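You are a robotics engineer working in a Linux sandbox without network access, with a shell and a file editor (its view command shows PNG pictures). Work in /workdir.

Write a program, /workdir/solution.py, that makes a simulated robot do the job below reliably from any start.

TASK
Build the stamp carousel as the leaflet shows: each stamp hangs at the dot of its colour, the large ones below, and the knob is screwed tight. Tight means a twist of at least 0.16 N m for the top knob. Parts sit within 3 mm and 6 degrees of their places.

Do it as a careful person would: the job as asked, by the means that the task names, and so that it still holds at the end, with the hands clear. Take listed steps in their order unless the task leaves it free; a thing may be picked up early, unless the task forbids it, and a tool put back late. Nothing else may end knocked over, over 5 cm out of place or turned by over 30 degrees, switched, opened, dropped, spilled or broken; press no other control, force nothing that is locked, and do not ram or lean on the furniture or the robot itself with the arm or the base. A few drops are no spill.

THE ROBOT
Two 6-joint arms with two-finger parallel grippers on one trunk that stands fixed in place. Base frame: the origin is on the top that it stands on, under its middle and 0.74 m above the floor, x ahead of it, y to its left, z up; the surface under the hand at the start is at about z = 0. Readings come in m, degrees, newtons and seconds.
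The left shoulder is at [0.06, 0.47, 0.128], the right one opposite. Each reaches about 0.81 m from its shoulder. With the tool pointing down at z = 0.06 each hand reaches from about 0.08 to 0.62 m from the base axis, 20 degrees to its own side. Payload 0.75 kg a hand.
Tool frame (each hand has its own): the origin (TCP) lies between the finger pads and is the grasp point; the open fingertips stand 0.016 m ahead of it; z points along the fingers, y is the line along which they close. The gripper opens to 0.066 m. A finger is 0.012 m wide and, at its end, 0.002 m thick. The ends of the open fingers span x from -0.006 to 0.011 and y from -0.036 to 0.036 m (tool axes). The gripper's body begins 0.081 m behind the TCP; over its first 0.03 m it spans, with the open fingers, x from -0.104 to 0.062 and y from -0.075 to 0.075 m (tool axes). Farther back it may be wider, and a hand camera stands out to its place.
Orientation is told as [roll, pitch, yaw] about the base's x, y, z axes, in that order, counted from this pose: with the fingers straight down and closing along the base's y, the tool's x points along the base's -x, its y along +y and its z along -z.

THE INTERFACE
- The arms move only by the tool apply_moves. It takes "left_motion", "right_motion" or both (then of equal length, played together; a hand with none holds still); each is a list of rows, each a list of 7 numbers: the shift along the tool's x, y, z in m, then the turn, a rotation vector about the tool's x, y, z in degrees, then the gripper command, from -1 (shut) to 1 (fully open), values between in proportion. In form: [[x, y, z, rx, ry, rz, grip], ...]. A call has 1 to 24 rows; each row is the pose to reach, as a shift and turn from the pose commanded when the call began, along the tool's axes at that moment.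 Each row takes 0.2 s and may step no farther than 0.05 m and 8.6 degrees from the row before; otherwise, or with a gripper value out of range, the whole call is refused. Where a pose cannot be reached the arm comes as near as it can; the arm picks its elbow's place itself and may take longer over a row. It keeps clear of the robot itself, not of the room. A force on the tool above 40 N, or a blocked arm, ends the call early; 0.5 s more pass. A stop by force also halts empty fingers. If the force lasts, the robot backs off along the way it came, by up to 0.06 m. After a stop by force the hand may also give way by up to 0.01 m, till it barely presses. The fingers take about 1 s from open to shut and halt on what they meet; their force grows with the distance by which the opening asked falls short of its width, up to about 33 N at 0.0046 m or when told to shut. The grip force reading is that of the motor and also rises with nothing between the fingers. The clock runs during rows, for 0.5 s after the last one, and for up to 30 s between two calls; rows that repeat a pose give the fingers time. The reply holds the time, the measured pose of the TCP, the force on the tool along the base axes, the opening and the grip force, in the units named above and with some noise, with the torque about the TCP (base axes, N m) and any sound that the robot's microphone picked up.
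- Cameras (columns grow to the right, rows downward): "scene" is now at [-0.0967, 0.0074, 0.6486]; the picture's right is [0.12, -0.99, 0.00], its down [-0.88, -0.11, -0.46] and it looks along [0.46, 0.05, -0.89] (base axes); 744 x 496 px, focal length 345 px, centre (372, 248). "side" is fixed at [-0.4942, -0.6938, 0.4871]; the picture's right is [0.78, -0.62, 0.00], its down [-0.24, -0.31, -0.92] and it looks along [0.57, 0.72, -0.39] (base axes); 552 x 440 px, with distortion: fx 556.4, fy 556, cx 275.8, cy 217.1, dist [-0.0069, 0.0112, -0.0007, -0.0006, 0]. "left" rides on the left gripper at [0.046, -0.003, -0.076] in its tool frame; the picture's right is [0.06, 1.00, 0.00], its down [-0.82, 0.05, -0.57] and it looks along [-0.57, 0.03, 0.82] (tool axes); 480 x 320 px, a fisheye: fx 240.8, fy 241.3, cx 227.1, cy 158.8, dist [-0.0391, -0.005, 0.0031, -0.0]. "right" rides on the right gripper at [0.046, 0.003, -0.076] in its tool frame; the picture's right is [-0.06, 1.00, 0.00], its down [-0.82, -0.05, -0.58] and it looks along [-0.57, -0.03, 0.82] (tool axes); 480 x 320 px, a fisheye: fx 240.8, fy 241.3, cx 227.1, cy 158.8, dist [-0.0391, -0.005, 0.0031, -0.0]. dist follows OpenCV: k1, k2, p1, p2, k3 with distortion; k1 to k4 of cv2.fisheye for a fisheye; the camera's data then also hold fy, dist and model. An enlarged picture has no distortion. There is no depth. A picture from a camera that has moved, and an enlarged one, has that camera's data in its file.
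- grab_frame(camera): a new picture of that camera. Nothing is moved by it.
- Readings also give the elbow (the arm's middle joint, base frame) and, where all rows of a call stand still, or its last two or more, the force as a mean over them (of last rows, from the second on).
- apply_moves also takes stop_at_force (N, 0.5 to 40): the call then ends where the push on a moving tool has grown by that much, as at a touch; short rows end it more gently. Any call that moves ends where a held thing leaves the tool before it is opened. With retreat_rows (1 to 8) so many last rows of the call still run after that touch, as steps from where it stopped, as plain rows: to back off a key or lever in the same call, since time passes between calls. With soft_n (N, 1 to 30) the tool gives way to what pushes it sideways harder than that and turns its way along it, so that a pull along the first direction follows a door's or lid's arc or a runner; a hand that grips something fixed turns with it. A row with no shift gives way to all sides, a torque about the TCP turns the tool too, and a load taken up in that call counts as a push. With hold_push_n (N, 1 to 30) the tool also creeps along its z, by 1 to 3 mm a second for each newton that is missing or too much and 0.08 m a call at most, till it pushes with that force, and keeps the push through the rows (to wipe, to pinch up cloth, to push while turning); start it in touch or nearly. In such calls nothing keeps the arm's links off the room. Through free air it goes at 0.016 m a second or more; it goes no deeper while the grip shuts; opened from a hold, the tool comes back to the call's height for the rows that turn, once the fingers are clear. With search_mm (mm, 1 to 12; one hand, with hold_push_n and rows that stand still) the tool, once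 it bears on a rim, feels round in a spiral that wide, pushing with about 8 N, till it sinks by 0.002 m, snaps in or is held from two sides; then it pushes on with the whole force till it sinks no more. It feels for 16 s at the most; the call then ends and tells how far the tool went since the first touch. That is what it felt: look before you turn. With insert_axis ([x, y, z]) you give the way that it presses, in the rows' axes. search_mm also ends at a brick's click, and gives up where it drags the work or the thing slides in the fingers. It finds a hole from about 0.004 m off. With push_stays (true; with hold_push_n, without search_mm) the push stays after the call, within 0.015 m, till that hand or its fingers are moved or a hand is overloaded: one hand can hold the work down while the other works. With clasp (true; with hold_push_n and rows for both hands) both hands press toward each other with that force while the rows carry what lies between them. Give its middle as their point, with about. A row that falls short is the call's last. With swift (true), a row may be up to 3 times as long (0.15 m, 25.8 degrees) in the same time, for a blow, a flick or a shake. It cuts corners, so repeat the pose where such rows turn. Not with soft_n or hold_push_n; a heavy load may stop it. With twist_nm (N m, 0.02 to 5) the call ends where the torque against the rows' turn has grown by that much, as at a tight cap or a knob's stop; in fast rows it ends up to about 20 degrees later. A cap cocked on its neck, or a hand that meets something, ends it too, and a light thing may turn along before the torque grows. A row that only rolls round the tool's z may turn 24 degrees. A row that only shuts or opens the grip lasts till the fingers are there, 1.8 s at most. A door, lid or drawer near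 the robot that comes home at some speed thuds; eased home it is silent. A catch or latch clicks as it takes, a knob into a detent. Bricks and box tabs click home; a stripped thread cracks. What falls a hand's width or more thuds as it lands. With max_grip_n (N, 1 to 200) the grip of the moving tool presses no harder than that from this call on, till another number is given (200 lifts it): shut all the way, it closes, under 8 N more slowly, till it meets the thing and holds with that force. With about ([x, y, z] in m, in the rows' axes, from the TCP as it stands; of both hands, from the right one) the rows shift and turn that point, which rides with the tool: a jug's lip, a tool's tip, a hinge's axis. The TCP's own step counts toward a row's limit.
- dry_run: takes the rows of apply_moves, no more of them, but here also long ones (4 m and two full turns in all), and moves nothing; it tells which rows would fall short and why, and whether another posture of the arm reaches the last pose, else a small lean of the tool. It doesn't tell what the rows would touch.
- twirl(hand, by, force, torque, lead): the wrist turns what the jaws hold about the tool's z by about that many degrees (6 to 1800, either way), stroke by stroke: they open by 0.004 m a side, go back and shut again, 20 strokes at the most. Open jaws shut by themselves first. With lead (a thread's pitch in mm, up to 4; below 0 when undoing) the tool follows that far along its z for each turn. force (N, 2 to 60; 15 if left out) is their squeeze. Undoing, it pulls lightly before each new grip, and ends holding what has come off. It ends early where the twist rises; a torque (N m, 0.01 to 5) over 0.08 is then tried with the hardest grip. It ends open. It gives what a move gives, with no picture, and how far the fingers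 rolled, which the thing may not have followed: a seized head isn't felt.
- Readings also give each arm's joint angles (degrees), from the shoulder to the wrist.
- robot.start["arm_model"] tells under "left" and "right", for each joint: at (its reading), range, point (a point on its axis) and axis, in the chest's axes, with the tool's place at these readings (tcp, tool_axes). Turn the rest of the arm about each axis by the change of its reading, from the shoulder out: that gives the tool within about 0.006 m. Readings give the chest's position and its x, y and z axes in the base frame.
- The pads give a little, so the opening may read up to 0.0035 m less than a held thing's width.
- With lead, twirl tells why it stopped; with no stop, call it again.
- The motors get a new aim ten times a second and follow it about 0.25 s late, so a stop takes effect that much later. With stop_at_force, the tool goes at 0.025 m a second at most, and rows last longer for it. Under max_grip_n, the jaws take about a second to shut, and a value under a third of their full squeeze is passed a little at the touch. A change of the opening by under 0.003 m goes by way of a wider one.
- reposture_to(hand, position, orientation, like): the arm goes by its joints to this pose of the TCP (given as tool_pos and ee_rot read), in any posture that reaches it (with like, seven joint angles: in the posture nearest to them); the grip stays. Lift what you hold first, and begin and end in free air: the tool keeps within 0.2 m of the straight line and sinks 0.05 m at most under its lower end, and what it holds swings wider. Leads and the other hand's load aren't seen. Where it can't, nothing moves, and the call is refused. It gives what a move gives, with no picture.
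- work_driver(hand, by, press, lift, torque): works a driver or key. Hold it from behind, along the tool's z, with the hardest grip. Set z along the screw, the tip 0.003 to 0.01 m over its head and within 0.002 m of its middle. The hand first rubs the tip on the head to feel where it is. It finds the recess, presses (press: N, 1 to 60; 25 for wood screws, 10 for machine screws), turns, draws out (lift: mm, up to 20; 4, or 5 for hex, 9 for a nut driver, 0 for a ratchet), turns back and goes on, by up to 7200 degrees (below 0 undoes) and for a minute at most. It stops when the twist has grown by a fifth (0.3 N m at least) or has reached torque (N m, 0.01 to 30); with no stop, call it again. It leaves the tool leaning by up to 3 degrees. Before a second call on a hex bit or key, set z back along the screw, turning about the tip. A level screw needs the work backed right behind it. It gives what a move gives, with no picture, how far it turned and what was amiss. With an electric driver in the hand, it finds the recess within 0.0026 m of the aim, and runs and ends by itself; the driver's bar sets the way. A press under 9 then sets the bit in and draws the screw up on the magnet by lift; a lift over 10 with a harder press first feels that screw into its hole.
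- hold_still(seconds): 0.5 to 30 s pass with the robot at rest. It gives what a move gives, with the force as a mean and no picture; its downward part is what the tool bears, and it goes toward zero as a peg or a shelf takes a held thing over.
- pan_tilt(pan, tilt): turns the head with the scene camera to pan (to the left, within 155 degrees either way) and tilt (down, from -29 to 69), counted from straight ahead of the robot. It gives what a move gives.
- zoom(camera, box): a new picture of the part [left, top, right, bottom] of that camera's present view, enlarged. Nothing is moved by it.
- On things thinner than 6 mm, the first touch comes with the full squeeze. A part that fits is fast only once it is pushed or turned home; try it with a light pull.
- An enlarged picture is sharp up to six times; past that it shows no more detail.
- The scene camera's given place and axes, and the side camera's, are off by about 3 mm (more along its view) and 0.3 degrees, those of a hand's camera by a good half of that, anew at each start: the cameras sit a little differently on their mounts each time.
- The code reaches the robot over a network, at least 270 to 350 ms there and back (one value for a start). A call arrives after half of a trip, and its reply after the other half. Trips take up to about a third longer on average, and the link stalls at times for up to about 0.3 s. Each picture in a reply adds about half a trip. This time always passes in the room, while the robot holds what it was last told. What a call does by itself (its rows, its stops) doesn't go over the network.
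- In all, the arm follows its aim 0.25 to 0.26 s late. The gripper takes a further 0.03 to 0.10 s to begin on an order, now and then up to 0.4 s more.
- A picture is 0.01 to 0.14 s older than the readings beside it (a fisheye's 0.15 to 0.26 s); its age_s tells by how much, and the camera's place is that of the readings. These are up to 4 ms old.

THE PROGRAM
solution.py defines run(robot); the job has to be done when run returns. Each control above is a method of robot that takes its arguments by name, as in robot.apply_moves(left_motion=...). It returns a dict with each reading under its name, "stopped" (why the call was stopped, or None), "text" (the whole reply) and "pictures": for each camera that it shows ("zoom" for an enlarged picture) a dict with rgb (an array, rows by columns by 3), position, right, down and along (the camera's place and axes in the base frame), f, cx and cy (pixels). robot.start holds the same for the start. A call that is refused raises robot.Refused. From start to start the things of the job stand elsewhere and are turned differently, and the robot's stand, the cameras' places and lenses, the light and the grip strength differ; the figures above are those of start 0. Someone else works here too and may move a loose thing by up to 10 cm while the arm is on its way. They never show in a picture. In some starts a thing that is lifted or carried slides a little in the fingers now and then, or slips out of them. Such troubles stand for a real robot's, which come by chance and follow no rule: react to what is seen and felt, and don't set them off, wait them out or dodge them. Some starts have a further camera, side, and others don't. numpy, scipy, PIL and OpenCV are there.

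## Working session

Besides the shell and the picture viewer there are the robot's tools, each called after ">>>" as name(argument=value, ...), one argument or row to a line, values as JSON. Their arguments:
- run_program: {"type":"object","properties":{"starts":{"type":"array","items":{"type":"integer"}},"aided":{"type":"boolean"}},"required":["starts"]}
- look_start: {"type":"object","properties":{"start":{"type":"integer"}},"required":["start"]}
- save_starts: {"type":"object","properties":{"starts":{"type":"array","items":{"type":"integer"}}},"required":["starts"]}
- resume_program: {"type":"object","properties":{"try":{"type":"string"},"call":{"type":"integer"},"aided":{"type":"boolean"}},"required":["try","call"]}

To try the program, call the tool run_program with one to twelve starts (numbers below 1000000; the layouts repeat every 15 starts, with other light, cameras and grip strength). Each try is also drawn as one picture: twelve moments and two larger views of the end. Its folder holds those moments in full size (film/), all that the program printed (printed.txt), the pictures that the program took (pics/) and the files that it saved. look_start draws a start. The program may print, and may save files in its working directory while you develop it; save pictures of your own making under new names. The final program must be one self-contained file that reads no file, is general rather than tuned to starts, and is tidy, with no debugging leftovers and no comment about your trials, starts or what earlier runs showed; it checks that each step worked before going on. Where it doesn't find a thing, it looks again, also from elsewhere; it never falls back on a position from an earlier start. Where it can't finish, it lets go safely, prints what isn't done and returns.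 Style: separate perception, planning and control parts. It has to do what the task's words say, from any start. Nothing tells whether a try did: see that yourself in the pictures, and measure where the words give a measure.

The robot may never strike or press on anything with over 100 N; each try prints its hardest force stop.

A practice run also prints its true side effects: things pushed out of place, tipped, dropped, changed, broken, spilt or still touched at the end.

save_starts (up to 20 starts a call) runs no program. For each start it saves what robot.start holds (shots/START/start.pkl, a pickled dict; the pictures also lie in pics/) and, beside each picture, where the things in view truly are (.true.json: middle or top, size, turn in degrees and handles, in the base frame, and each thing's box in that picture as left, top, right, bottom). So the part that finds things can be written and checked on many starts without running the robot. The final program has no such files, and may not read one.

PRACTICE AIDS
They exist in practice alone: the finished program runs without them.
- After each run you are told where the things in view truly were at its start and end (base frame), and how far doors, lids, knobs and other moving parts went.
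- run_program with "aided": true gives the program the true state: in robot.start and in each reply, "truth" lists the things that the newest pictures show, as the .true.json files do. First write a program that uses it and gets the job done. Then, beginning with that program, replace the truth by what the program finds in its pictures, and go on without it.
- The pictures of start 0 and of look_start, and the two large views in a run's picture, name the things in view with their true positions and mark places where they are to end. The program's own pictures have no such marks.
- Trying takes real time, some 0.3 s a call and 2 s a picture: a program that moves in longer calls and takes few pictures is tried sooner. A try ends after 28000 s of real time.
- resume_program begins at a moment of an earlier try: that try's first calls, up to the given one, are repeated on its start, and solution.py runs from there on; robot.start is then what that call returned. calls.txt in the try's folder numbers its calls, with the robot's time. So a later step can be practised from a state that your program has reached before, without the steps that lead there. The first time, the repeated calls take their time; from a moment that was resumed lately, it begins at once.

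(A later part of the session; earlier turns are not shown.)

```bash
cd /workdir; cat src/10_geometry.py src/20_chain.py src/30_shapes.py src/35_parts.py
```

```text
import itertools
import re
from contextlib import contextmanager, suppress
from dataclasses import dataclass
from functools import cache, partial

import cv2
import numpy as np
from scipy.linalg import block_diag
from scipy.optimize import linear_sum_assignment
from scipy.spatial.transform import Rotation

# =============================================================================
# Geometry
# =============================================================================

MM = 1e-3
DEG = np.pi / 180
UP = np.array([0.0, 0.0, 1.0])
TOOL_DOWN = np.diag([-1.0, 1.0, -1.0])
norm = np.linalg.norm


def unit(v):
    v = np.asarray(v, float)
    return v / np.maximum(norm(v, axis=-1, keepdims=True), 1e-12)


def skew(v):
    return np.array([[0, -v[2], v[1]], [v[2], 0, -v[0]], [-v[1], v[0], 0]])


def turn(v):
    """Rotation matrix of a rotation vector."""
    angle = norm(v)
    if angle < 1e-12:
        return np.eye(3)
    k = skew(np.asarray(v) / angle)
    return np.eye(3) + np.sin(angle) * k + (1 - np.cos(angle)) * k @ k


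def rotvec(R):
    return Rotation.from_matrix(R).as_rotvec()


def swing(a, b):
    """Rotation vector of the shortest turn that takes direction a to b."""
    c = np.cross(a, b)
    return unit(c) * np.arctan2(norm(c), np.dot(a, b))


def wrap(angle):
    return (angle + np.pi) % (2 * np.pi) - np.pi


def heading(angle):
    return np.array([np.cos(angle), np.sin(angle), 0.0])


def bearing(v):
    return float(np.arctan2(v[1], v[0]))


def flat(v):
    return np.asarray(v) * [1, 1, 0]


def leaning(towards, lean):
    """Tool axes with level jaws and the fingers leaning from straight down to a bearing."""
    return turn(UP * towards) @ turn([0, -lean, 0]) @ TOOL_DOWN


def spread(shift, angle):
    """Covariance of a pose from standard deviations in mm and degrees."""
    return np.diag(np.r_[np.ones(3) * shift * MM, np.ones(3) * angle * DEG] ** 2)


class Pose:
    """A rigid placement: position p and axes R."""

    def __init__(self, p=(0, 0, 0), R=None):
        self.p = np.array(p, float)
        self.R = np.eye(3) if R is None else np.array(R, float)

    def __call__(self, points):
        return np.asarray(points) @ self.R.T + self.p

    def __matmul__(self, other):
        return Pose(self(other.p), self.R @ other.R)

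    def __add__(self, shift):
        return Pose(self.p + shift, self.R)

    def inv(self):
        return Pose(-self.R.T @ self.p, self.R.T)

    def moved(self, step):
        """This pose after a shift and a turn about its origin, both in outer axes."""
        return Pose(self.p + step[:3], turn(step[3:]) @ self.R)

    def step_to(self, other):
        return np.r_[other.p - self.p, rotvec(other.R @ self.R.T)]

    def turned(self, v, about):
        R = turn(v)
        return Pose(about + R @ (self.p - about), R @ self.R)

    def towards(self, other, pitch, angle):
        """Even steps along the straight way to another pose, that one included."""
        step = self.step_to(other)
        count = int(max(norm(step[:3]) / pitch, norm(step[3:]) / angle)) + 1
        return [self.moved(step * (k + 1) / count) for k in range(count)]

    @property
    def axis(self):
        return self.R[:, 2]

    @property
    def tilt(self):
        return float(np.arccos(np.clip(self.R[2, 2], -1, 1)))

    @property
    def yaw(self):
        return bearing(self.R[:, 0])


def carry_twist(origin, to):
    """Matrix that restates a small shift and turn about one point as one about another."""
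    A = np.eye(6)
    A[:3, 3:] = -skew(np.asarray(to) - origin)
    return A


def turn_twist(R):
    """Matrix that restates a small shift and turn in outer axes."""
    return block_diag(R, R)


class Chain:
    """Kinematics of one arm: waist, shoulder, elbow, forearm roll, wrist bend and wrist roll."""

    def __init__(self, start, hand):
        model = start["arm_model"][hand]
        shoulder, elbow, wrist = (np.array(model["point"][k]) for k in (1, 3, 5))
        self.shoulder = shoulder + start["chest position"]
        self.upper, self.fore = norm(elbow - shoulder), norm(wrist - elbow)
        self.hand = norm(model["tcp"] - wrist)
        ahead = np.cross(model["axis"][1], UP)
        self.crook = (np.arctan2((elbow - shoulder) @ ahead, (elbow - shoulder)[2])
                      - model["at"][1] * DEG)
        self.limits = np.array(model["range"])[[0, 1, 3, 4, 5, 6]] * DEG

    def links(self, q):
        """The tool's pose, and each joint's axis with a point on it."""
        waist = turn(UP * q[0])
        elbow = self.shoulder + self.upper * waist @ turn([0, q[1] + self.crook, 0])[:, 2]
        fore = waist @ turn([0, q[1] + q[2], 0]) @ turn(UP * q[3])
        wrist = elbow + self.fore * fore[:, 2]
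        R = fore @ turn([0, q[4], 0]) @ turn(UP * q[5])
        axes = np.array([UP, waist[:, 1], waist[:, 1], fore[:, 2], fore[:, 1], R[:, 2]])
        points = np.array([self.shoulder, self.shoulder, elbow, wrist, wrist, wrist])
        return Pose(wrist + self.hand * R[:, 2], R), axes, points

    def pose(self, q):
        return self.links(q)[0]

    def jacobian(self, q):
        pose, axes, points = self.links(q)
        return np.vstack([np.cross(axes, pose.p - points).T, axes.T])

    def joints(self, pose):
        """Joint angles for a pose, with the elbow up and the wrist bent forwards."""
        d = pose.p - self.hand * pose.axis - self.shoulder
        a, b, c = self.upper, self.fore, norm(d)
        lift = np.arccos(np.clip((a * a + c * c - b * b) / (2 * a * c), -1, 1))
        bend = np.arccos(np.clip((c * c - a * a - b * b) / (2 * a * b), -1, 1))
        q = [bearing(d), np.arctan2(norm(d[:2]), d[2]) - lift - self.crook, bend + self.crook]
        W = (turn(UP * q[0]) @ turn([0, q[1] + q[2], 0])).T @ pose.R
        return np.array([*q, np.arctan2(W[1, 2], W[0, 2]), np.arccos(np.clip(W[2, 2], -1, 1)),
                         np.arctan2(W[2, 1], -W[2, 0])])

    def loads(self, q):
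        """Roughly the torque of the arm's own weight on each joint, in N m."""
        pose, axes, points = self.links(q)
        weights = [(6.0, points[2], 1), (8.0, points[3], 2), (3.4, pose.p, 5)]
        return np.array([sum(axes[j] @ np.cross(at - points[j], -w * UP)
                             for w, at, last in weights if j <= last) for j in range(6)])


# =============================================================================
# Perception: shapes and the edges that they show
# =============================================================================


def beyond(*excess):
    """Distance from a solid, given how far points lie outside it in square directions."""
    excess = np.array(excess)
    return norm(np.maximum(excess, 0), axis=0) + np.minimum(excess.max(0), 0)


def cylinder_gap(points, radius, low, high):
    return beyond(np.hypot(points[:, 0], points[:, 1]) - radius,
                  np.maximum(low - points[:, 2], points[:, 2] - high))


class Piece:
    """A piece of a shape; by default it shows, hides and fills nothing."""

    skin = np.zeros((0, 3))

    def edges(self, eye):
        """Points of the outline as seen from eye, and the outline's direction at them."""
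        return np.zeros((2, 0, 3))

    def hides(self, points, eye):
        """Which points lie behind this piece."""
        return np.zeros(len(points), bool)

    def gap(self, points):
        """How far points are from this piece."""
        return np.full(len(points), np.inf)


class Lathe(Piece):
    """A convex turned solid about z, from its (radius, height) profile in mm, bottom to top."""

    def __init__(self, profile, pitch=1.2):
        self.r, self.z = np.array(profile, float).T * MM
        self.pitch, self.middle = pitch * MM, UP * (self.z[0] + self.z[-1]) / 2
        levels = np.linspace(self.z[0], self.z[-1], 2 + int(np.ptp(self.z) / (15 * MM)))
        rings = [ring(self.r.max() / MM, z / MM, pitch=8).points for z in levels]
        self.skin = np.vstack([self.middle, *rings])

    def gap(self, points):
        return cylinder_gap(points, self.r.max(), self.z[0], self.z[-1])

    def edges(self, eye):
        r = np.r_[0, self.r, 0]
        z = np.r_[self.z[0], self.z, self.z[-1]]
        nr, nz = np.diff(z), -np.diff(r)
        reach = np.maximum(nr * np.hypot(eye[0], eye[1]), 1e-12)
        half = np.arccos(np.clip((nr * r[:-1] + nz * (z[:-1] - eye[2])) / reach, -1, 1))
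        r, z, half = np.repeat(self.r, 2), np.repeat(self.z, 2), np.repeat(half, 2)[1:-1]
        along = np.r_[0, np.cumsum(norm([np.diff(r), np.diff(z), r[1:] * np.diff(half)], axis=0))]
        count = max(4, int(along[-1] / self.pitch))
        at = (np.arange(count) + 0.5) * along[-1] / count
        at = at[np.sin(np.interp(at, along, half)) > 1e-6]

        def trace(s, side):
            angle = bearing(eye) + side * np.interp(s, along, half)
            radius = np.interp(s, along, r)
            return np.c_[radius * np.cos(angle), radius * np.sin(angle), np.interp(s, along, z)]

        points = [trace(at, side) for side in (1, -1)]
        ways = [side * (trace(at + 1e-4, side) - trace(at - 1e-4, side)) for side in (1, -1)]
        return np.vstack(points), unit(np.vstack(ways))

    def hides(self, points, eye, margin=0.4 * MM):
        d = eye - points
        dz = np.where(np.abs(d[:, 2]) < 1e-9, 1e-9, d[:, 2])
        a, b = (self.z[0] - points[:, 2]) / dz, (self.z[-1] - points[:, 2]) / dz
        first, last = np.maximum(np.minimum(a, b), 0), np.minimum(np.maximum(a, b), 1)
        nearest = -(points[:, :2] * d[:, :2]).sum(1) / np.maximum((d[:, :2] ** 2).sum(1), 1e-12)
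        tries = [nearest] + [(z - points[:, 2]) / dz for z in self.z]
        q = points + np.clip(tries, first, np.maximum(first, last))[..., None] * d
        inside = np.hypot(q[..., 0], q[..., 1]) < np.interp(q[..., 2], self.z, self.r) + margin
        return inside.any(0) & (last > first + 1e-4)


class Curve(Piece):
    """A fixed edge, such as a printed dot or the mouth of a bore, seen from its +z side."""

    def __init__(self, points, ways):
        self.points, self.ways = points, unit(ways)

    def edges(self, eye):
        if unit(eye - self.points[0])[2] < 0.08:
            return self.points[:0], self.ways[:0]
        return self.points, self.ways


def ring(radius, z, centre=(0, 0), pitch=1.2):
    angle = np.linspace(0, 2 * np.pi, max(12, int(2 * np.pi * radius / pitch)), endpoint=False)
    c, s = np.cos(angle), np.sin(angle)
    return Curve(np.c_[centre[0] + radius * c, centre[1] + radius * s, 0 * c + z] * MM,
                 np.c_[-s, c, 0 * c])


def polyline(corners, pitch=1.2):
    """Evenly spaced points and directions along corners given in mm."""
    points, ways = [], []
    for a, b in itertools.pairwise(np.array(corners, float)):
        count = max(1, round(norm(b - a) / pitch))
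        points += [a + (b - a) * (k + 0.5) / count for k in range(count)]
        ways += [b - a] * count
    return np.array(points) * MM, unit(ways)


class Plate(Piece):
    """The slotted disc of a wheel."""

    def __init__(self, radius, slots, seat, thick, half_slot, flare, half_mouth):
        self.radius, self.slots, self.seat = radius * MM, slots, seat * MM
        self.thick, self.half_slot = thick * MM, half_slot * MM
        mouth = np.sqrt(radius ** 2 - half_mouth ** 2)
        corners = [(mouth, -half_mouth), (radius - flare, -half_slot)]
        corners += [(seat - half_slot * np.sin(a), -half_slot * np.cos(a))
                    for a in np.linspace(0, np.pi, 11)]
        corners += [(radius - flare, half_slot)]
        start = np.arcsin(half_mouth / radius)
        corners += [(radius * np.cos(a), radius * np.sin(a))
                    for a in np.linspace(start, 2 * np.pi / slots - start, 25)]
        points, ways = polyline([(x, y, thick) for x, y in corners], 1.6)
        turns = [turn(UP * 2 * np.pi * k / slots) for k in range(slots)]
        self.points = np.vstack([points @ R.T for R in turns])
        self.ways = np.vstack([ways @ R.T for R in turns])
        self.skin = np.vstack([ring(r, 0, pitch=10).points for r in np.arange(radius, 15, -12)])

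    def gap(self, points):
        return cylinder_gap(points, self.radius, 0, self.thick)

    def edges(self, eye):
        """The upper edge where the side wall is out of sight, and both edges where it shows."""
        facing = (np.cross(self.ways, UP) * unit(eye - self.points)).sum(1)
        lower = self.points - UP * self.thick
        upper_seen = (facing < 0) | (facing > 0.35)
        lower_seen = (facing >= 0) & ~self.hides(lower, eye)
        return (np.vstack([self.points[upper_seen], lower[lower_seen]]),
                np.vstack([self.ways[upper_seen], self.ways[lower_seen]]))

    def hides(self, points, eye):
        d = eye - points
        hidden = np.zeros(len(points), bool)
        for z in (0, self.thick):
            t = (z - points[:, 2]) / np.where(np.abs(d[:, 2]) < 1e-9, 1e-9, d[:, 2])
            q = points + t[:, None] * d
            r = np.hypot(q[:, 0], q[:, 1])
            angle = wrap(np.arctan2(q[:, 1], q[:, 0]) * self.slots) / self.slots
            in_slot = np.hypot(np.minimum(r * np.cos(angle) - self.seat, 0),
                               r * np.sin(angle)) < self.half_slot
            near_mouth = (r > self.radius - 6 * MM) & (np.abs(r * np.sin(angle)) < 7 * MM)
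            hidden |= (t > 1e-4) & (t < 1) & (r < self.radius) & ~in_slot & ~near_mouth
        return hidden


class Box(Piece):
    """A block between two corners given in mm."""

    def __init__(self, low, high):
        self.low, self.high = np.minimum(low, high) * MM, np.maximum(low, high) * MM
        ticks = [np.linspace(a, b, 2 + int((b - a) / (16 * MM)))
                 for a, b in zip(self.low, self.high)]
        lattice = np.array(list(itertools.product(*ticks)))
        self.skin = lattice[self.gap(lattice) > -1e-6]

    def gap(self, points):
        return beyond(*np.maximum(self.low - points, points - self.high).T)

    def hides(self, points, eye):
        a, b = ((side - points) / (eye - points + 1e-12) for side in (self.low, self.high))
        return np.maximum(np.minimum(a, b).max(1), 1e-3) < np.minimum(np.maximum(a, b).min(1), 1)


class Shape:
    """A rigid thing made of named pieces that hide one another."""

    def __init__(self, **pieces):
        self.pieces = pieces
        self.skin = np.vstack([piece.skin for piece in pieces.values()])
        self.middle = (self.skin.min(0) + self.skin.max(0)) / 2
        self.size = norm(self.skin - self.middle, axis=1).max()

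    def gap(self, points):
        return np.min([piece.gap(points) for piece in self.pieces.values()], axis=0)

    def edges(self, eye):
        """Visible edge points, their directions and the names of their pieces."""
        found = [(name, *piece.edges(eye)) for name, piece in self.pieces.items()]
        points = np.vstack([f[1] for f in found])
        ways = np.vstack([f[2] for f in found])
        names = np.concatenate([np.full(len(f[1]), f[0], object) for f in found])
        seen = np.ones(len(points), bool)
        for name, piece in self.pieces.items():
            seen &= (names == name) | ~piece.hides(points, eye)
        return points[seen], ways[seen], names[seen]

    def hides(self, points, eye):
        return np.any([piece.hides(points, eye) for piece in self.pieces.values()], axis=0)


def gaps(points, solids, horizon=0.04):
    """How far each point is from the nearest of some (shape, pose), up to the horizon."""
    least = np.full(len(points), horizon)
    for shape, pose in solids:
        apart = points - pose(shape.middle)
        near = np.einsum("ij,ij->i", apart, apart) < (shape.size + horizon) ** 2
        if near.any():
            least[near] = np.minimum(least[near], shape.gap(pose.inv()(points[near])))
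    return least


def dome(radius, z, flat_radius, top):
    return [(flat_radius + (radius - flat_radius) * np.cos(a), z + (top - z) * np.sin(a))
            for a in np.linspace(0, np.pi / 2, 5)]


def stamp_shape(head, base):
    return Shape(body=Lathe([(head - 0.7, 33), (head, 34), *dome(head, 47.6, head - 4.2, 52.1),
                             (0.1, 53)]),
                 neck=Lathe([(4, 13.8), (4, 33)]),
                 base=Lathe([(base, 3), (base, 10.8), (base - 1.4, 11.9), (4, 13.8)]),
                 sole=Lathe([(base - 1, 0), (base - 1, 3)]))


def sleeve_shape(length):
    return Shape(body=Lathe([(9.4, 0), (9.9, 0.5), (9.9, length - 0.5), (9.4, length)]),
                 bore=ring(5.15, length))


def wheel_shape(radius, slots, seat, dot_circle, dot):
    dots = {f"dot{k}": ring(dot, 4, dot_circle * heading(2 * np.pi * k / slots), 1.6)
            for k in range(slots)}
    return Shape(plate=Plate(radius, slots, seat, 4, 4.55, 5.3, 6.75),
                 hub=Lathe([(9.75, 4), (9.75, 20)]), bore=ring(5.15, 20), **dots)


def leaflet_shape():
    """The sheet, known by its lower edge, its plan view and its drawings of the foot."""
    angles = np.linspace(0, 2 * np.pi, 25)
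    drawn = (49.5, -100.5, 34, 34), (204, 152, 13.5, 21), (204, 50.5, 13.5, 21)
    ovals = [np.c_[x + a * np.cos(angles), y + b * np.sin(angles), 0 * angles]
             for x, y, a, b in drawn]
    points, ways = zip(polyline([(4, -210, 0), (4, 210, 0)], 9), *(polyline(o, 4) for o in ovals))
    return Shape(sheet=Box((0, -212, -40), (305, 212, -1)),
                 drawing=Curve(np.vstack(points), np.vstack(ways)))


def hand_shape(width):
    """The gripper at an opening, in the tool's frame."""
    pieces = dict(rail=Box((-30, -75, -115), (30, 75, -72)),
                  wrist=Box((-35, -35, -200), (35, 35, -115)),
                  camera=Box((30, -22, -120), (62, 22, -70)),
                  bracket=Box((-75, -23, -140), (-30, 23, -112)),
                  bracket_end=Box((-104, -23, -135), (-75, 23, -96)))
    for side, (tip, root) in itertools.product((1, -1), itertools.pairwise(range(0, 90, 11))):
        pieces[f"finger {side} {tip}"] = Box(
            (-0.36 * root, side * (width / 2 / MM + 0.1 * tip), 16 - root),
            (7.5 + 0.2 * root, side * (width / 2 / MM + 0.44 * root), 16 - tip))
    return Shape(**pieces)


def upright(*yaws):
    return [Pose(R=turn(UP * yaw * DEG)) for yaw in yaws or (0,)]


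def lying(height, dip, span=360):
    """Stances of a round part on its side: its origin at height mm, its top dip degrees down."""
    return [yaw @ Pose(UP * height * MM, turn([0, (90 + dip) * DEG, 0]))
            for yaw in upright(*range(0, span, 12))]


def propped(radius, span):
    """Stances of a wheel whose rim rests on the ground and whose other side lies on something."""
    return [Pose(UP * radius * MM * np.sin(tilt * DEG), turn(heading(side * DEG) * tilt * DEG)) @ yaw
            for tilt in (10, 22) for side in range(0, 360, 45)
            for yaw in upright(*np.arange(5) * span / 5)]


PAINTS = {"red": (0.82, 0.22, 0.2), "orange": (1.0, 0.55, 0.2), "yellow": (1.0, 0.86, 0.24),
          "green": (0.27, 0.6, 0.25), "teal": (0.25, 0.78, 0.76), "blue": (0.22, 0.38, 0.8),
          "purple": (0.52, 0.31, 0.71), "pink": (0.98, 0.6, 0.74), "white": (1.0, 1.0, 1.0),
          "brass": (0.66, 0.47, 0.19), "silver": (0.67, 0.59, 0.47)}
METALS = ("brass", "silver")


@dataclass(eq=False)
class Kind:
    """A sort of part. Lengths in mm, leans of the fingers in degrees."""

    name: str
    shape: Shape
    stances: list
    toppled: list = ()
    colours: tuple = (None,)
    seat: float = 0
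    grip_height: float = 0
    grip_width: float = 0
    leans: tuple = ()
    pinch: tuple = (2.4, 0, 10.5)
    reversible: bool = False
    least_shown: float = 0.35

    @property
    def pad(self):
        """The point of the tool at which the part's handle is held."""
        return np.array(self.pinch) * MM


LARGE_STAMP = Kind("large stamp", stamp_shape(11.55, 16), upright(), lying(17.3, 7.1),
                   ("red", "orange", "yellow", "green", "teal", "blue", "purple", "pink"),
                   seat=40.5, grip_height=43.5, grip_width=22.8, leans=(10, 0, -12))
SMALL_STAMP = Kind("small stamp", stamp_shape(8.55, 10), upright(), lying(10.5, 2.5),
                   ("white", "red", "yellow", "green", "blue"),
                   seat=118.5, grip_height=43.5, grip_width=16.8, leans=(10, 0, -12))
SHORT_SLEEVE = Kind("short sleeve", sleeve_shape(48), upright(), lying(9.9, 0, 180), ("brass",),
                    seat=22, grip_height=38, grip_width=19.8, leans=(32,),
                    reversible=True, least_shown=0.6)
LONG_SLEEVE = Kind("long sleeve", sleeve_shape(58), upright(), lying(9.9, 0, 180), ("silver",),
                   seat=90, grip_height=44, grip_width=19.8, leans=(28,),
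                   reversible=True, least_shown=0.6)
LARGE_WHEEL = Kind("large wheel", wheel_shape(82, 8, 66.75, 46.2, 7.55), upright(*range(0, 45, 3)),
                   propped(82, 45), seat=70, grip_height=14, grip_width=19.5, leans=(25, 20))
SMALL_WHEEL = Kind("small wheel", wheel_shape(50, 5, 37.75, 23.2, 5.55), upright(*range(0, 72, 6)),
                   propped(50, 72), seat=148, grip_height=14, grip_width=19.5, leans=(20,))
KNOB = Kind("knob",
            Shape(stem=Lathe([(8.4, 0), (8.9, 0.5), (8.9, 13.4)]),
                  body=Lathe([(9.4, 13.4), (13.8, 17.5), *dome(13.8, 26.1, 10.6, 30.4),
                              (0.1, 31)])),
            upright(), lying(13.8, 0) + lying(8.6, -15.6), ("brass",),
            seat=174, grip_height=23, grip_width=27.6, leans=(0, 12, -10, 20),
            pinch=(0, 0, 3))
FOOT = Kind("foot",
            Shape(disc=Lathe([(62, 0), (62, 7.6), (60.5, 9.1), (40, 14), (16, 18)], 3),
                  collar=Lathe([(16, 18), (14, 22)], 2),
                  post=Lathe([(5, 22), (5, 168), (4, 169)], 2),
                  thread=Lathe([(4, 169), (4, 180), (3, 181)], 0.6),
                  tip=ring(3, 181, pitch=0.6)),
            upright())
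LEAFLET = Kind("leaflet", leaflet_shape(),
               [yaw @ Pose(R=turn([0, -59.5 * DEG, 0])) for yaw in upright(*range(-14, 15, 2))])
POST_TOP = 181 * MM
BOARD_TOP = 8 * MM
HEAD_BOTTOM = 33 * MM
PEG = Shape(peg=Lathe([(4.5, 0), (4.5, 10)]))
MAST = [(Shape(base=Lathe([(53, 0), (53, 50)]), joint=Lathe([(48, 50), (48, 108)])), Pose()),
        (Shape(pole=Lathe([(22, 0), (22, 400)])), Pose([0, 0, 0.1], turn([0, -16 * DEG, 0])))]


class Fingers:
    """Both fingers at an opening, in the tool's frame, as their hand's camera sees them."""

    CORNERS = np.array([(-22.3, 5.79, -42), (-1.42, -0.05, 15.67), (6.07, 0, 15.71),
                        (8.36, 1.45, 16), (16, 18.26, -22)])
    middle, size = np.zeros(3), 0.2

    def __init__(self, width):
        self.sides = [(self.CORNERS + [0, width / 2 / MM, 0]) * [1, side, 1] for side in (1, -1)]

    def edges(self, eye):
        lines = [polyline(part, 1.5) for c in self.sides for part in (c[:3], c[3:])]
        points = np.vstack([line[0] for line in lines])
        return points, np.vstack([line[1] for line in lines]), np.full(len(points), "finger")

    def hides(self, points, eye):
        hidden = np.zeros(len(points), bool)
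        for corners in self.sides:
            c = corners * MM - eye
            walls = unit(np.cross(c[[0, 1, 3]], c[[1, 2, 4]]))
            walls *= np.sign(walls @ (c[0] + c[4]))[:, None]
            hidden |= (unit(points - eye) @ walls.T > -0.012).all(1)
        return hidden & ((np.abs(points[:, 1]) > self.sides[0][2, 1] * MM - 2 * MM)
                         | (points[:, 2] > 0.01) | (points[:, 0] < 0))
```

```bash
cd /workdir; cat src/40_views.py src/45_belief.py
```

```text
# =============================================================================
# Perception: pictures, and fitting shapes to their edges
# =============================================================================


class View:
    """A picture with its lens, and the camera's pose (x right, y down, z ahead)."""

    def __init__(self, picture, camera=None):
        self.camera = camera
        self.rgb = np.ascontiguousarray(picture["rgb"], np.uint8)
        self.size = np.array(self.rgb.shape[1::-1])
        self.focal = np.array([picture["f"], picture.get("fy", picture["f"])])
        self.centre = np.array([picture["cx"], picture["cy"]])
        self.fisheye = picture["dist"] if picture.get("model") == "fisheye" else None
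        axes = np.c_[picture["right"], picture["down"], picture["along"]]
        self.pose = Pose(picture["position"], Rotation.from_matrix(axes).as_matrix())
        self._tones = self._ridges = None

    def project(self, points):
        """Array coordinates (column, row) of points."""
        q = (np.asarray(points) - self.pose.p) @ self.pose.R
        if self.fisheye is None:
            plane = q[..., :2] / np.maximum(q[..., 2:], 1e-4)
        else:
            angle = np.arctan2(norm(q[..., :2], axis=-1, keepdims=True), q[..., 2:])
            plane = unit(q[..., :2]) * angle * np.polyval([*self.fisheye[::-1], 1], angle ** 2)
        return plane * self.focal + self.centre - 0.5

    def shows(self, pixels, border=3):
        return ((pixels > border) & (pixels < self.size - 1 - border)).all(-1)

    def paint(self, rim, centre):
        """The median colour somewhat inside the points of a rim, against the camera's white."""
        pixels = self.project(centre + 0.7 * (rim - centre))
        return np.median(sample(self.rgb, pixels), axis=0) / self.camera.white

    @property
    def tones(self):
        """The picture in Lab, with colour weighted up against shading."""
        if self._tones is None:
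            lab = cv2.cvtColor(self.rgb.astype(np.float32) / 255, cv2.COLOR_RGB2Lab)
            self._tones = cv2.GaussianBlur(lab * np.float32([1, 1.4, 1.4]), (0, 0), 0.8)
        return self._tones

    @property
    def ridges(self):
        """Thin edges as a field of doubled angles, of nearly equal weight, weak or strong."""
        if self._ridges is None:
            soft = cv2.GaussianBlur(self.tones, (0, 0), 0.8)
            gx, gy = (cv2.Sobel(soft, cv2.CV_32F, *d, scale=1 / 8) for d in ((1, 0), (0, 1)))
            xx, xy, yy = (gx * gx).sum(2), (gx * gy).sum(2), (gy * gy).sum(2)
            power = xx + yy
            angle = 0.5 * np.arctan2(2 * xy, xx - yy)
            u, v = np.meshgrid(*(np.arange(n, dtype=np.float32) for n in self.size))
            beside = [cv2.remap(power, u + k * np.cos(angle), v + k * np.sin(angle),
                                cv2.INTER_LINEAR) for k in (-1, 1, -3, 3)]
            crest = (power >= beside[0]) & (power >= beside[1])
            weight = crest / (power + beside[2] + beside[3] + 0.4)
            self._ridges = np.dstack([(xx - yy) * weight, 2 * xy * weight]).astype(np.float32)
        return self._ridges


def sample(image, pixels):
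    """Image values at an array of (column, row) positions."""
    pixels = np.asarray(pixels, np.float32)
    grid = pixels.reshape(len(pixels), -1, 2)
    values = cv2.remap(image, grid, None, cv2.INTER_LINEAR, borderMode=cv2.BORDER_REPLICATE)
    return values.reshape(pixels.shape[:-1] + image.shape[2:])


def colour_gap(seen, name):
    """How unlike a named paint a colour is, allowing for shade and for some sheen."""
    seen, paint = ((c - np.mean(c)) / max(np.max(c), 0.05) for c in (seen, np.array(PAINTS[name])))
    strength = np.clip(seen @ paint / max(paint @ paint, 1e-9), 0.7, 1.15)
    return norm(seen - strength * paint)


class Outline:
    """The edges that things should show in a view: points, pixels and normals in the picture.

    Things and screens are (shape, pose); screens only hide.
    """

    def __init__(self, view, things, screens=()):
        points, ways, names, owners = [], [], [], []
        for k, (shape, pose) in enumerate(things):
            p, w, n = shape.edges(pose.inv()(view.pose.p))
            points.append(pose(p))
            ways.append(w @ pose.R.T)
            names.append(n)
            owners.append(np.full(len(p), k))
        points, ways, owners = np.vstack(points), np.vstack(ways), np.concatenate(owners)
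        keep = np.flatnonzero(view.shows(view.project(points)))
        for k, (shape, pose) in enumerate([*things, *screens]):
            others = keep[owners[keep] != k]
            if len(others):
                back = pose.inv()
                keep = np.setdiff1d(keep, others[shape.hides(back(points[others]),
                                                             back(view.pose.p))])
        self.points, self.owners = points[keep], owners[keep]
        self.names = np.concatenate(names)[keep]
        self.pixels = view.project(self.points)
        self.ways = unit(view.project(self.points + 1e-4 * ways[keep]) - self.pixels)
        self.normals = self.ways[:, ::-1] * [-1, 1]

    def __len__(self):
        return len(self.points)

    def best_shifts(self, field, reach, blur, count):
        """(score, shift in pixels) of the shifts that lay this outline best on a field of edges."""
        stride = max(1, int(blur * 0.8))
        n = int(reach / stride) + 1
        pad = n * stride
        field = cv2.copyMakeBorder(field, pad, pad, pad, pad, cv2.BORDER_CONSTANT)
        score = np.zeros((2 * n + 1, 2 * n + 1), np.float32)
        chosen = np.linspace(0, len(self) - 1, min(len(self), 300)).astype(int)
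        for (u, v), (nx, ny) in zip(np.rint(self.pixels[chosen]).astype(int), self.normals[chosen]):
            window = field[v:v + 2 * pad + 1:stride, u:u + 2 * pad + 1:stride]
            score += np.maximum(window @ np.float32([nx * nx - ny * ny, 2 * nx * ny]), 0)
        shifts = np.dstack(np.meshgrid(*[np.arange(-n, n + 1) * stride] * 2))
        score *= np.maximum(1 - 0.2 * (norm(shifts, axis=2) / pad) ** 2, 0)
        peaks = score >= cv2.dilate(score, np.ones((5, 5)))
        return [(score[peaks][k], shifts[peaks][k]) for k in np.argsort(-score[peaks])[:count]]

    def offsets(self, view, reach):
        """For each point the distance along its normal to the likeliest edge, and its weight."""
        steps = np.arange(-int(reach) - 3, int(reach) + 4)
        across = self.pixels[:, None] + steps[:, None] * self.normals[:, None]
        lanes = [sample(view.tones, across + k * self.ways[:, None]) for k in (-1.3, 0, 1.3)]
        mean = sum(lanes) / 3
        slope = norm(mean[:, 2:] - mean[:, :-2], axis=2) / 2
        askew = norm(lanes[2] - lanes[0], axis=2)[:, 2:-2] / 2.6
        left, mid, right = slope[:, :-2], slope[:, 1:-1], slope[:, 2:]
        bend = np.maximum(2 * mid - left - right, 1e-6)
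        place = steps[2:-2] + np.clip(0.5 * (right - left) / bend, -0.5, 0.5)
        crest = (mid >= left) & (mid >= right) & (askew < 0.5 * mid + 0.1)
        sure = crest * mid ** 2 / (mid ** 2 + 0.7) * bend / (bend + 0.15)
        best = np.argmax(sure * mid ** 0.25 * np.exp(-(place / reach) ** 2), axis=1)
        rows = np.arange(len(best))
        return place[rows, best], sure[rows, best]


class Fit:
    """A pose found from edges: its covariance, and the share of the outline that was seen."""

    def __init__(self, guess, cov, outline, step=(0,) * 6, info=None, hits=()):
        self.guess, self.step, self.pose = guess, np.array(step), guess.moved(np.array(step))
        self.cov, self.info, self.outline = cov, info, outline
        self.support = float(np.sum(hits))
        self.share = self.support / len(hits) if self.support else 0.0


def pixel_slopes(view, points, origin):
    """How the pixels of points move with a shift and a turn about origin: (n, 2, 6)."""
    base = view.project(points)
    by_shift = np.stack([(view.project(points + 1e-5 * e) - base) / 1e-5 for e in np.eye(3)], 2)
    return np.concatenate([by_shift, np.cross((points - origin)[:, None], by_shift)], 2)


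def fit_pose(view, things, guess, cov, screens=(), tries=3):
    """Finds the pose of a frame from the edges of things that are fixed in it.

    guess and cov are what is known beforehand; things are placed in that frame, screens outside.
    """
    prior = np.linalg.inv(cov)

    def outline_at(step):
        pose = guess.moved(step)
        return Outline(view, [(shape, pose @ local) for shape, local in things], screens)

    def refine(step, reach):
        while len(outline := outline_at(step)) >= 10:
            offset, sure = outline.offsets(view, reach)
            rows = np.einsum("ni,nij->nj", outline.normals,
                             pixel_slopes(view, outline.points, guess.p + step[:3]))
            change = np.zeros(6)
            for width in (0.7 * reach, 0.45 * reach, 0.3 * reach, 0.3 * reach):
                miss = offset - rows @ change
                weight = sure / (1 + (miss / width) ** 2) ** 2
                weighted = rows.T * weight / max(1, weight.sum() / 25) / (0.4 * reach) ** 2
                info = weighted @ rows
                change += np.linalg.solve(info + prior, weighted @ miss - prior @ (step + change))
            step = step + change
            if reach <= 2:
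                hits = (np.abs(offset - rows @ change) < 1.3) * np.minimum(1, 2 * sure)
                return Fit(guess, np.linalg.inv(info + prior), outline, step, info, hits)
            reach = max(2, reach * 0.72)
        return Fit(guess, cov, outline)

    outline = outline_at(np.zeros(6))
    if len(outline) < 10:
        return Fit(guess, cov, outline)

    # The doubt splits into a shift of the whole outline and warps of it. All shifts are tried,
    # at several amounts of the largest warp.
    slopes = pixel_slopes(view, outline.points, guess.p)
    whole = slopes.mean(0)
    doubt = whole @ cov @ whole.T + np.eye(2)
    gain = cov @ whole.T @ np.linalg.inv(doubt)
    root = np.linalg.cholesky(cov - gain @ whole @ cov)
    rows = np.einsum("ni,nij->nj", outline.normals, slopes)
    _, warps, ways = np.linalg.svd(rows @ root / np.sqrt(len(rows)), full_matrices=False)
    count = min(int(warps[0] / 2), 6)
    warp = norm([warps[0] / (count + 1), *warps[1:]])
    reach, blur = min(3 * np.sqrt(norm(doubt, 2)), 160), np.clip(0.7 * warp, 1.5, 4)
    field = cv2.GaussianBlur(view.ridges, (0, 0), blur)
    starts = []
    for k in range(-count, count + 1):
        step = root @ ways[0] * 2.5 * k / (count + 0.5)
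        starts += [(score * (1 - step @ prior @ step / 100), step + gain @ shift)
                   for score, shift in outline_at(step).best_shifts(field, reach, blur, tries)]
    starts.sort(key=lambda start: -start[0])
    fits = [refine(step, np.clip(3 * warp, 5, 16)) for score, step in starts[:tries + count // 2]
            if score >= 0.7 * starts[0][0]]
    return max(fits, key=lambda fit: fit.support / (1 + fit.step @ prior @ fit.step / 100))


def box_round(view, points, margin, aspect):
    """The box of a whole picture that shows points with margin metres round them."""
    points = np.atleast_2d(points)
    pixels = view.project(points) + 0.5
    pad = margin * view.focal[0] / norm(points - view.pose.p, axis=1, keepdims=True)
    low, high = (np.clip(p, 0, view.size) for p in ((pixels - pad).min(0), (pixels + pad).max(0)))
    half = np.array([aspect, 1]) * np.clip(((high - low) / [aspect, 1]).max() / 2,
                                           view.size[1] / 12, view.size[1] / 2)
    middle = np.clip((low + high) / 2, half, view.size - half)
    return [int(round(x)) for x in (*(middle - half), *(middle + half))]


# =============================================================================
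# Perception: one joint estimate of where cameras, hands and parts truly are
# =============================================================================


class Belief:
    """A Kalman filter over the small errors of all frames."""

    def __init__(self):
        self.cov = np.zeros((0, 0))
        self.frames = []

    def enrol(self, frame, cov):
        """Adds a frame; where its errors stand in the state."""
        self.frames.append(frame)
        self.cov = block_diag(self.cov, cov)
        return slice(len(self.cov) - len(cov), len(self.cov))

    def correct(self, slopes, step, before, after):
        """Shares out a measured step whose covariance went from before to after."""
        gain = self.cov @ slopes.T @ np.linalg.inv(before)
        self.cov -= gain @ (before - after) @ gain.T
        self.cov = (self.cov + self.cov.T) / 2
        for frame in self.frames:
            frame.absorb(gain[frame.span] @ step)


class Anchor:
    """A frame that is taken as exactly known."""

    def __init__(self, belief, pose):
        self.belief, self.pose = belief, pose

    @property
    def reading(self):
        return self.pose

    def note(self, reading):
        self.pose = reading

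    def slopes(self, origin):
        return np.zeros((6, len(self.belief.cov)))


class Frame:
    """A pose in a parent frame, known to within a covariance."""

    def __init__(self, parent, local, cov):
        self.belief, self.parent, self.local = parent.belief, parent, local
        self.span = self.belief.enrol(self, cov)

    @property
    def pose(self):
        return self.parent.pose @ self.local

    def slopes(self, origin):
        """How this frame shifts, and turns about origin, with the errors of the whole state."""
        slopes = self.parent.slopes(origin)
        slopes[:, self.span] += carry_twist(self.pose.p, origin) @ turn_twist(self.parent.pose.R)
        return slopes

    def absorb(self, step):
        self.local = self.local.moved(step)

    def loosen(self, cov):
        """Adds doubt, given in the base's axes."""
        back = turn_twist(self.parent.pose.R.T)
        self.belief.cov[self.span, self.span] += back @ cov @ back.T

    def place(self, parent, local, cov):
        """Starts afresh at a pose."""
        self.parent, self.local = parent, local
        self.belief.cov[self.span] = self.belief.cov[:, self.span] = 0
        self.loosen(cov)

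    def attach(self, parent):
        """Stays where it is, and moves with another parent from now on."""
        pose = self.pose
        change = np.eye(len(self.belief.cov))
        change[self.span] = turn_twist(parent.pose.R.T) @ (self.slopes(pose.p)
                                                           - parent.slopes(pose.p))
        self.belief.cov = change @ self.belief.cov @ change.T
        self.parent, self.local = parent, parent.pose.inv() @ pose


class Tool:
    """Where a hand truly is, given the motors' angles q.

    Its errors: six joint offsets, and a passing one (play in the gears) that fades as it travels.
    """

    PASSING = spread(0.8, 0.25)

    def __init__(self, belief, start, hand):
        self.belief, self.hand, self.chain = belief, hand, Chain(start, hand)
        self.offsets, self.passing = np.zeros((2, 6))
        doubt = np.diag((np.array([0.8, 0.8, 0.8, 2, 2, 2.5]) * DEG) ** 2)
        self.span = belief.enrol(self, block_diag(doubt, self.PASSING))
        self.reading = self.q = self.width = self.clock = None
        self.barred = []
        self.read(start)

    def read(self, reply):
        angles = Rotation.from_euler("xyz", reply[f"{self.hand}_ee_rot"], degrees=True)
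        self.note(Pose(reply[f"{self.hand}_tool_pos"], angles.as_matrix() @ TOOL_DOWN))
        self.width, self.clock = reply[f"{self.hand}_width"], reply["clock"]

    def note(self, reading):
        step = (self.reading or reading).step_to(reading)
        self.reading, self.q = reading, self.chain.joints(reading)
        kept = np.exp(-(norm(step[:3]) + 0.1 * norm(step[3:]) + 3 * MM) / 0.08)
        span, cov = slice(self.span.start + 6, self.span.stop), self.belief.cov
        self.passing *= kept
        cov[span] *= kept
        cov[:, span] *= kept
        cov[span, span] += (1 - kept ** 2) * self.PASSING

    @property
    def pose(self):
        return self.pose_at(self.q)

    def pose_at(self, q):
        return self.chain.pose(q + self.offsets).moved(self.passing)

    def joints(self, pose):
        return self.chain.joints(pose.moved(-self.passing)) - self.offsets

    def slopes(self, origin):
        slopes = np.zeros((6, len(self.belief.cov)))
        slopes[:, self.span] = np.c_[self.chain.jacobian(self.q + self.offsets), np.eye(6)]
        return carry_twist(self.pose.p, origin) @ slopes

    def absorb(self, step):
        self.offsets += step[:6]
        self.passing += step[6:]


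class Camera(Frame):
    """A camera on the head or on a hand, which sits a little differently from what is told."""

    def __init__(self, robot, name, carrier, cov):
        self.robot, self.name = robot, name
        self.lens = View(robot.start["pictures"][name], self)
        self.told_mount = carrier.reading.inv() @ self.lens.pose
        super().__init__(carrier, self.told_mount, cov)
        pixels = self.lens.rgb[::4, ::4].reshape(-1, 3)
        pixels = pixels[pixels.max(1) < 250]
        self.white = np.median(pixels[pixels.min(1) >= np.percentile(pixels.min(1), 85)], axis=0)

    def view(self, points=None, margin=0.0):
        """A new picture; with points, one enlarged to show them and margin metres round them."""
        if points is None:
            picture = self.robot.grab_frame(camera=self.name)["pictures"][self.name]
        else:
            self.lens.pose = self.pose
            aspect = self.lens.size[0] / self.lens.size[1] if self.lens.fisheye is None else 1
            box = box_round(self.lens, points, margin, aspect)
            picture = self.robot.zoom(camera=self.name, box=box)["pictures"]["zoom"]
        view = View(picture, self)
        self.parent.note(view.pose @ self.told_mount.inv())
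        view.pose = self.pose
        return view
```

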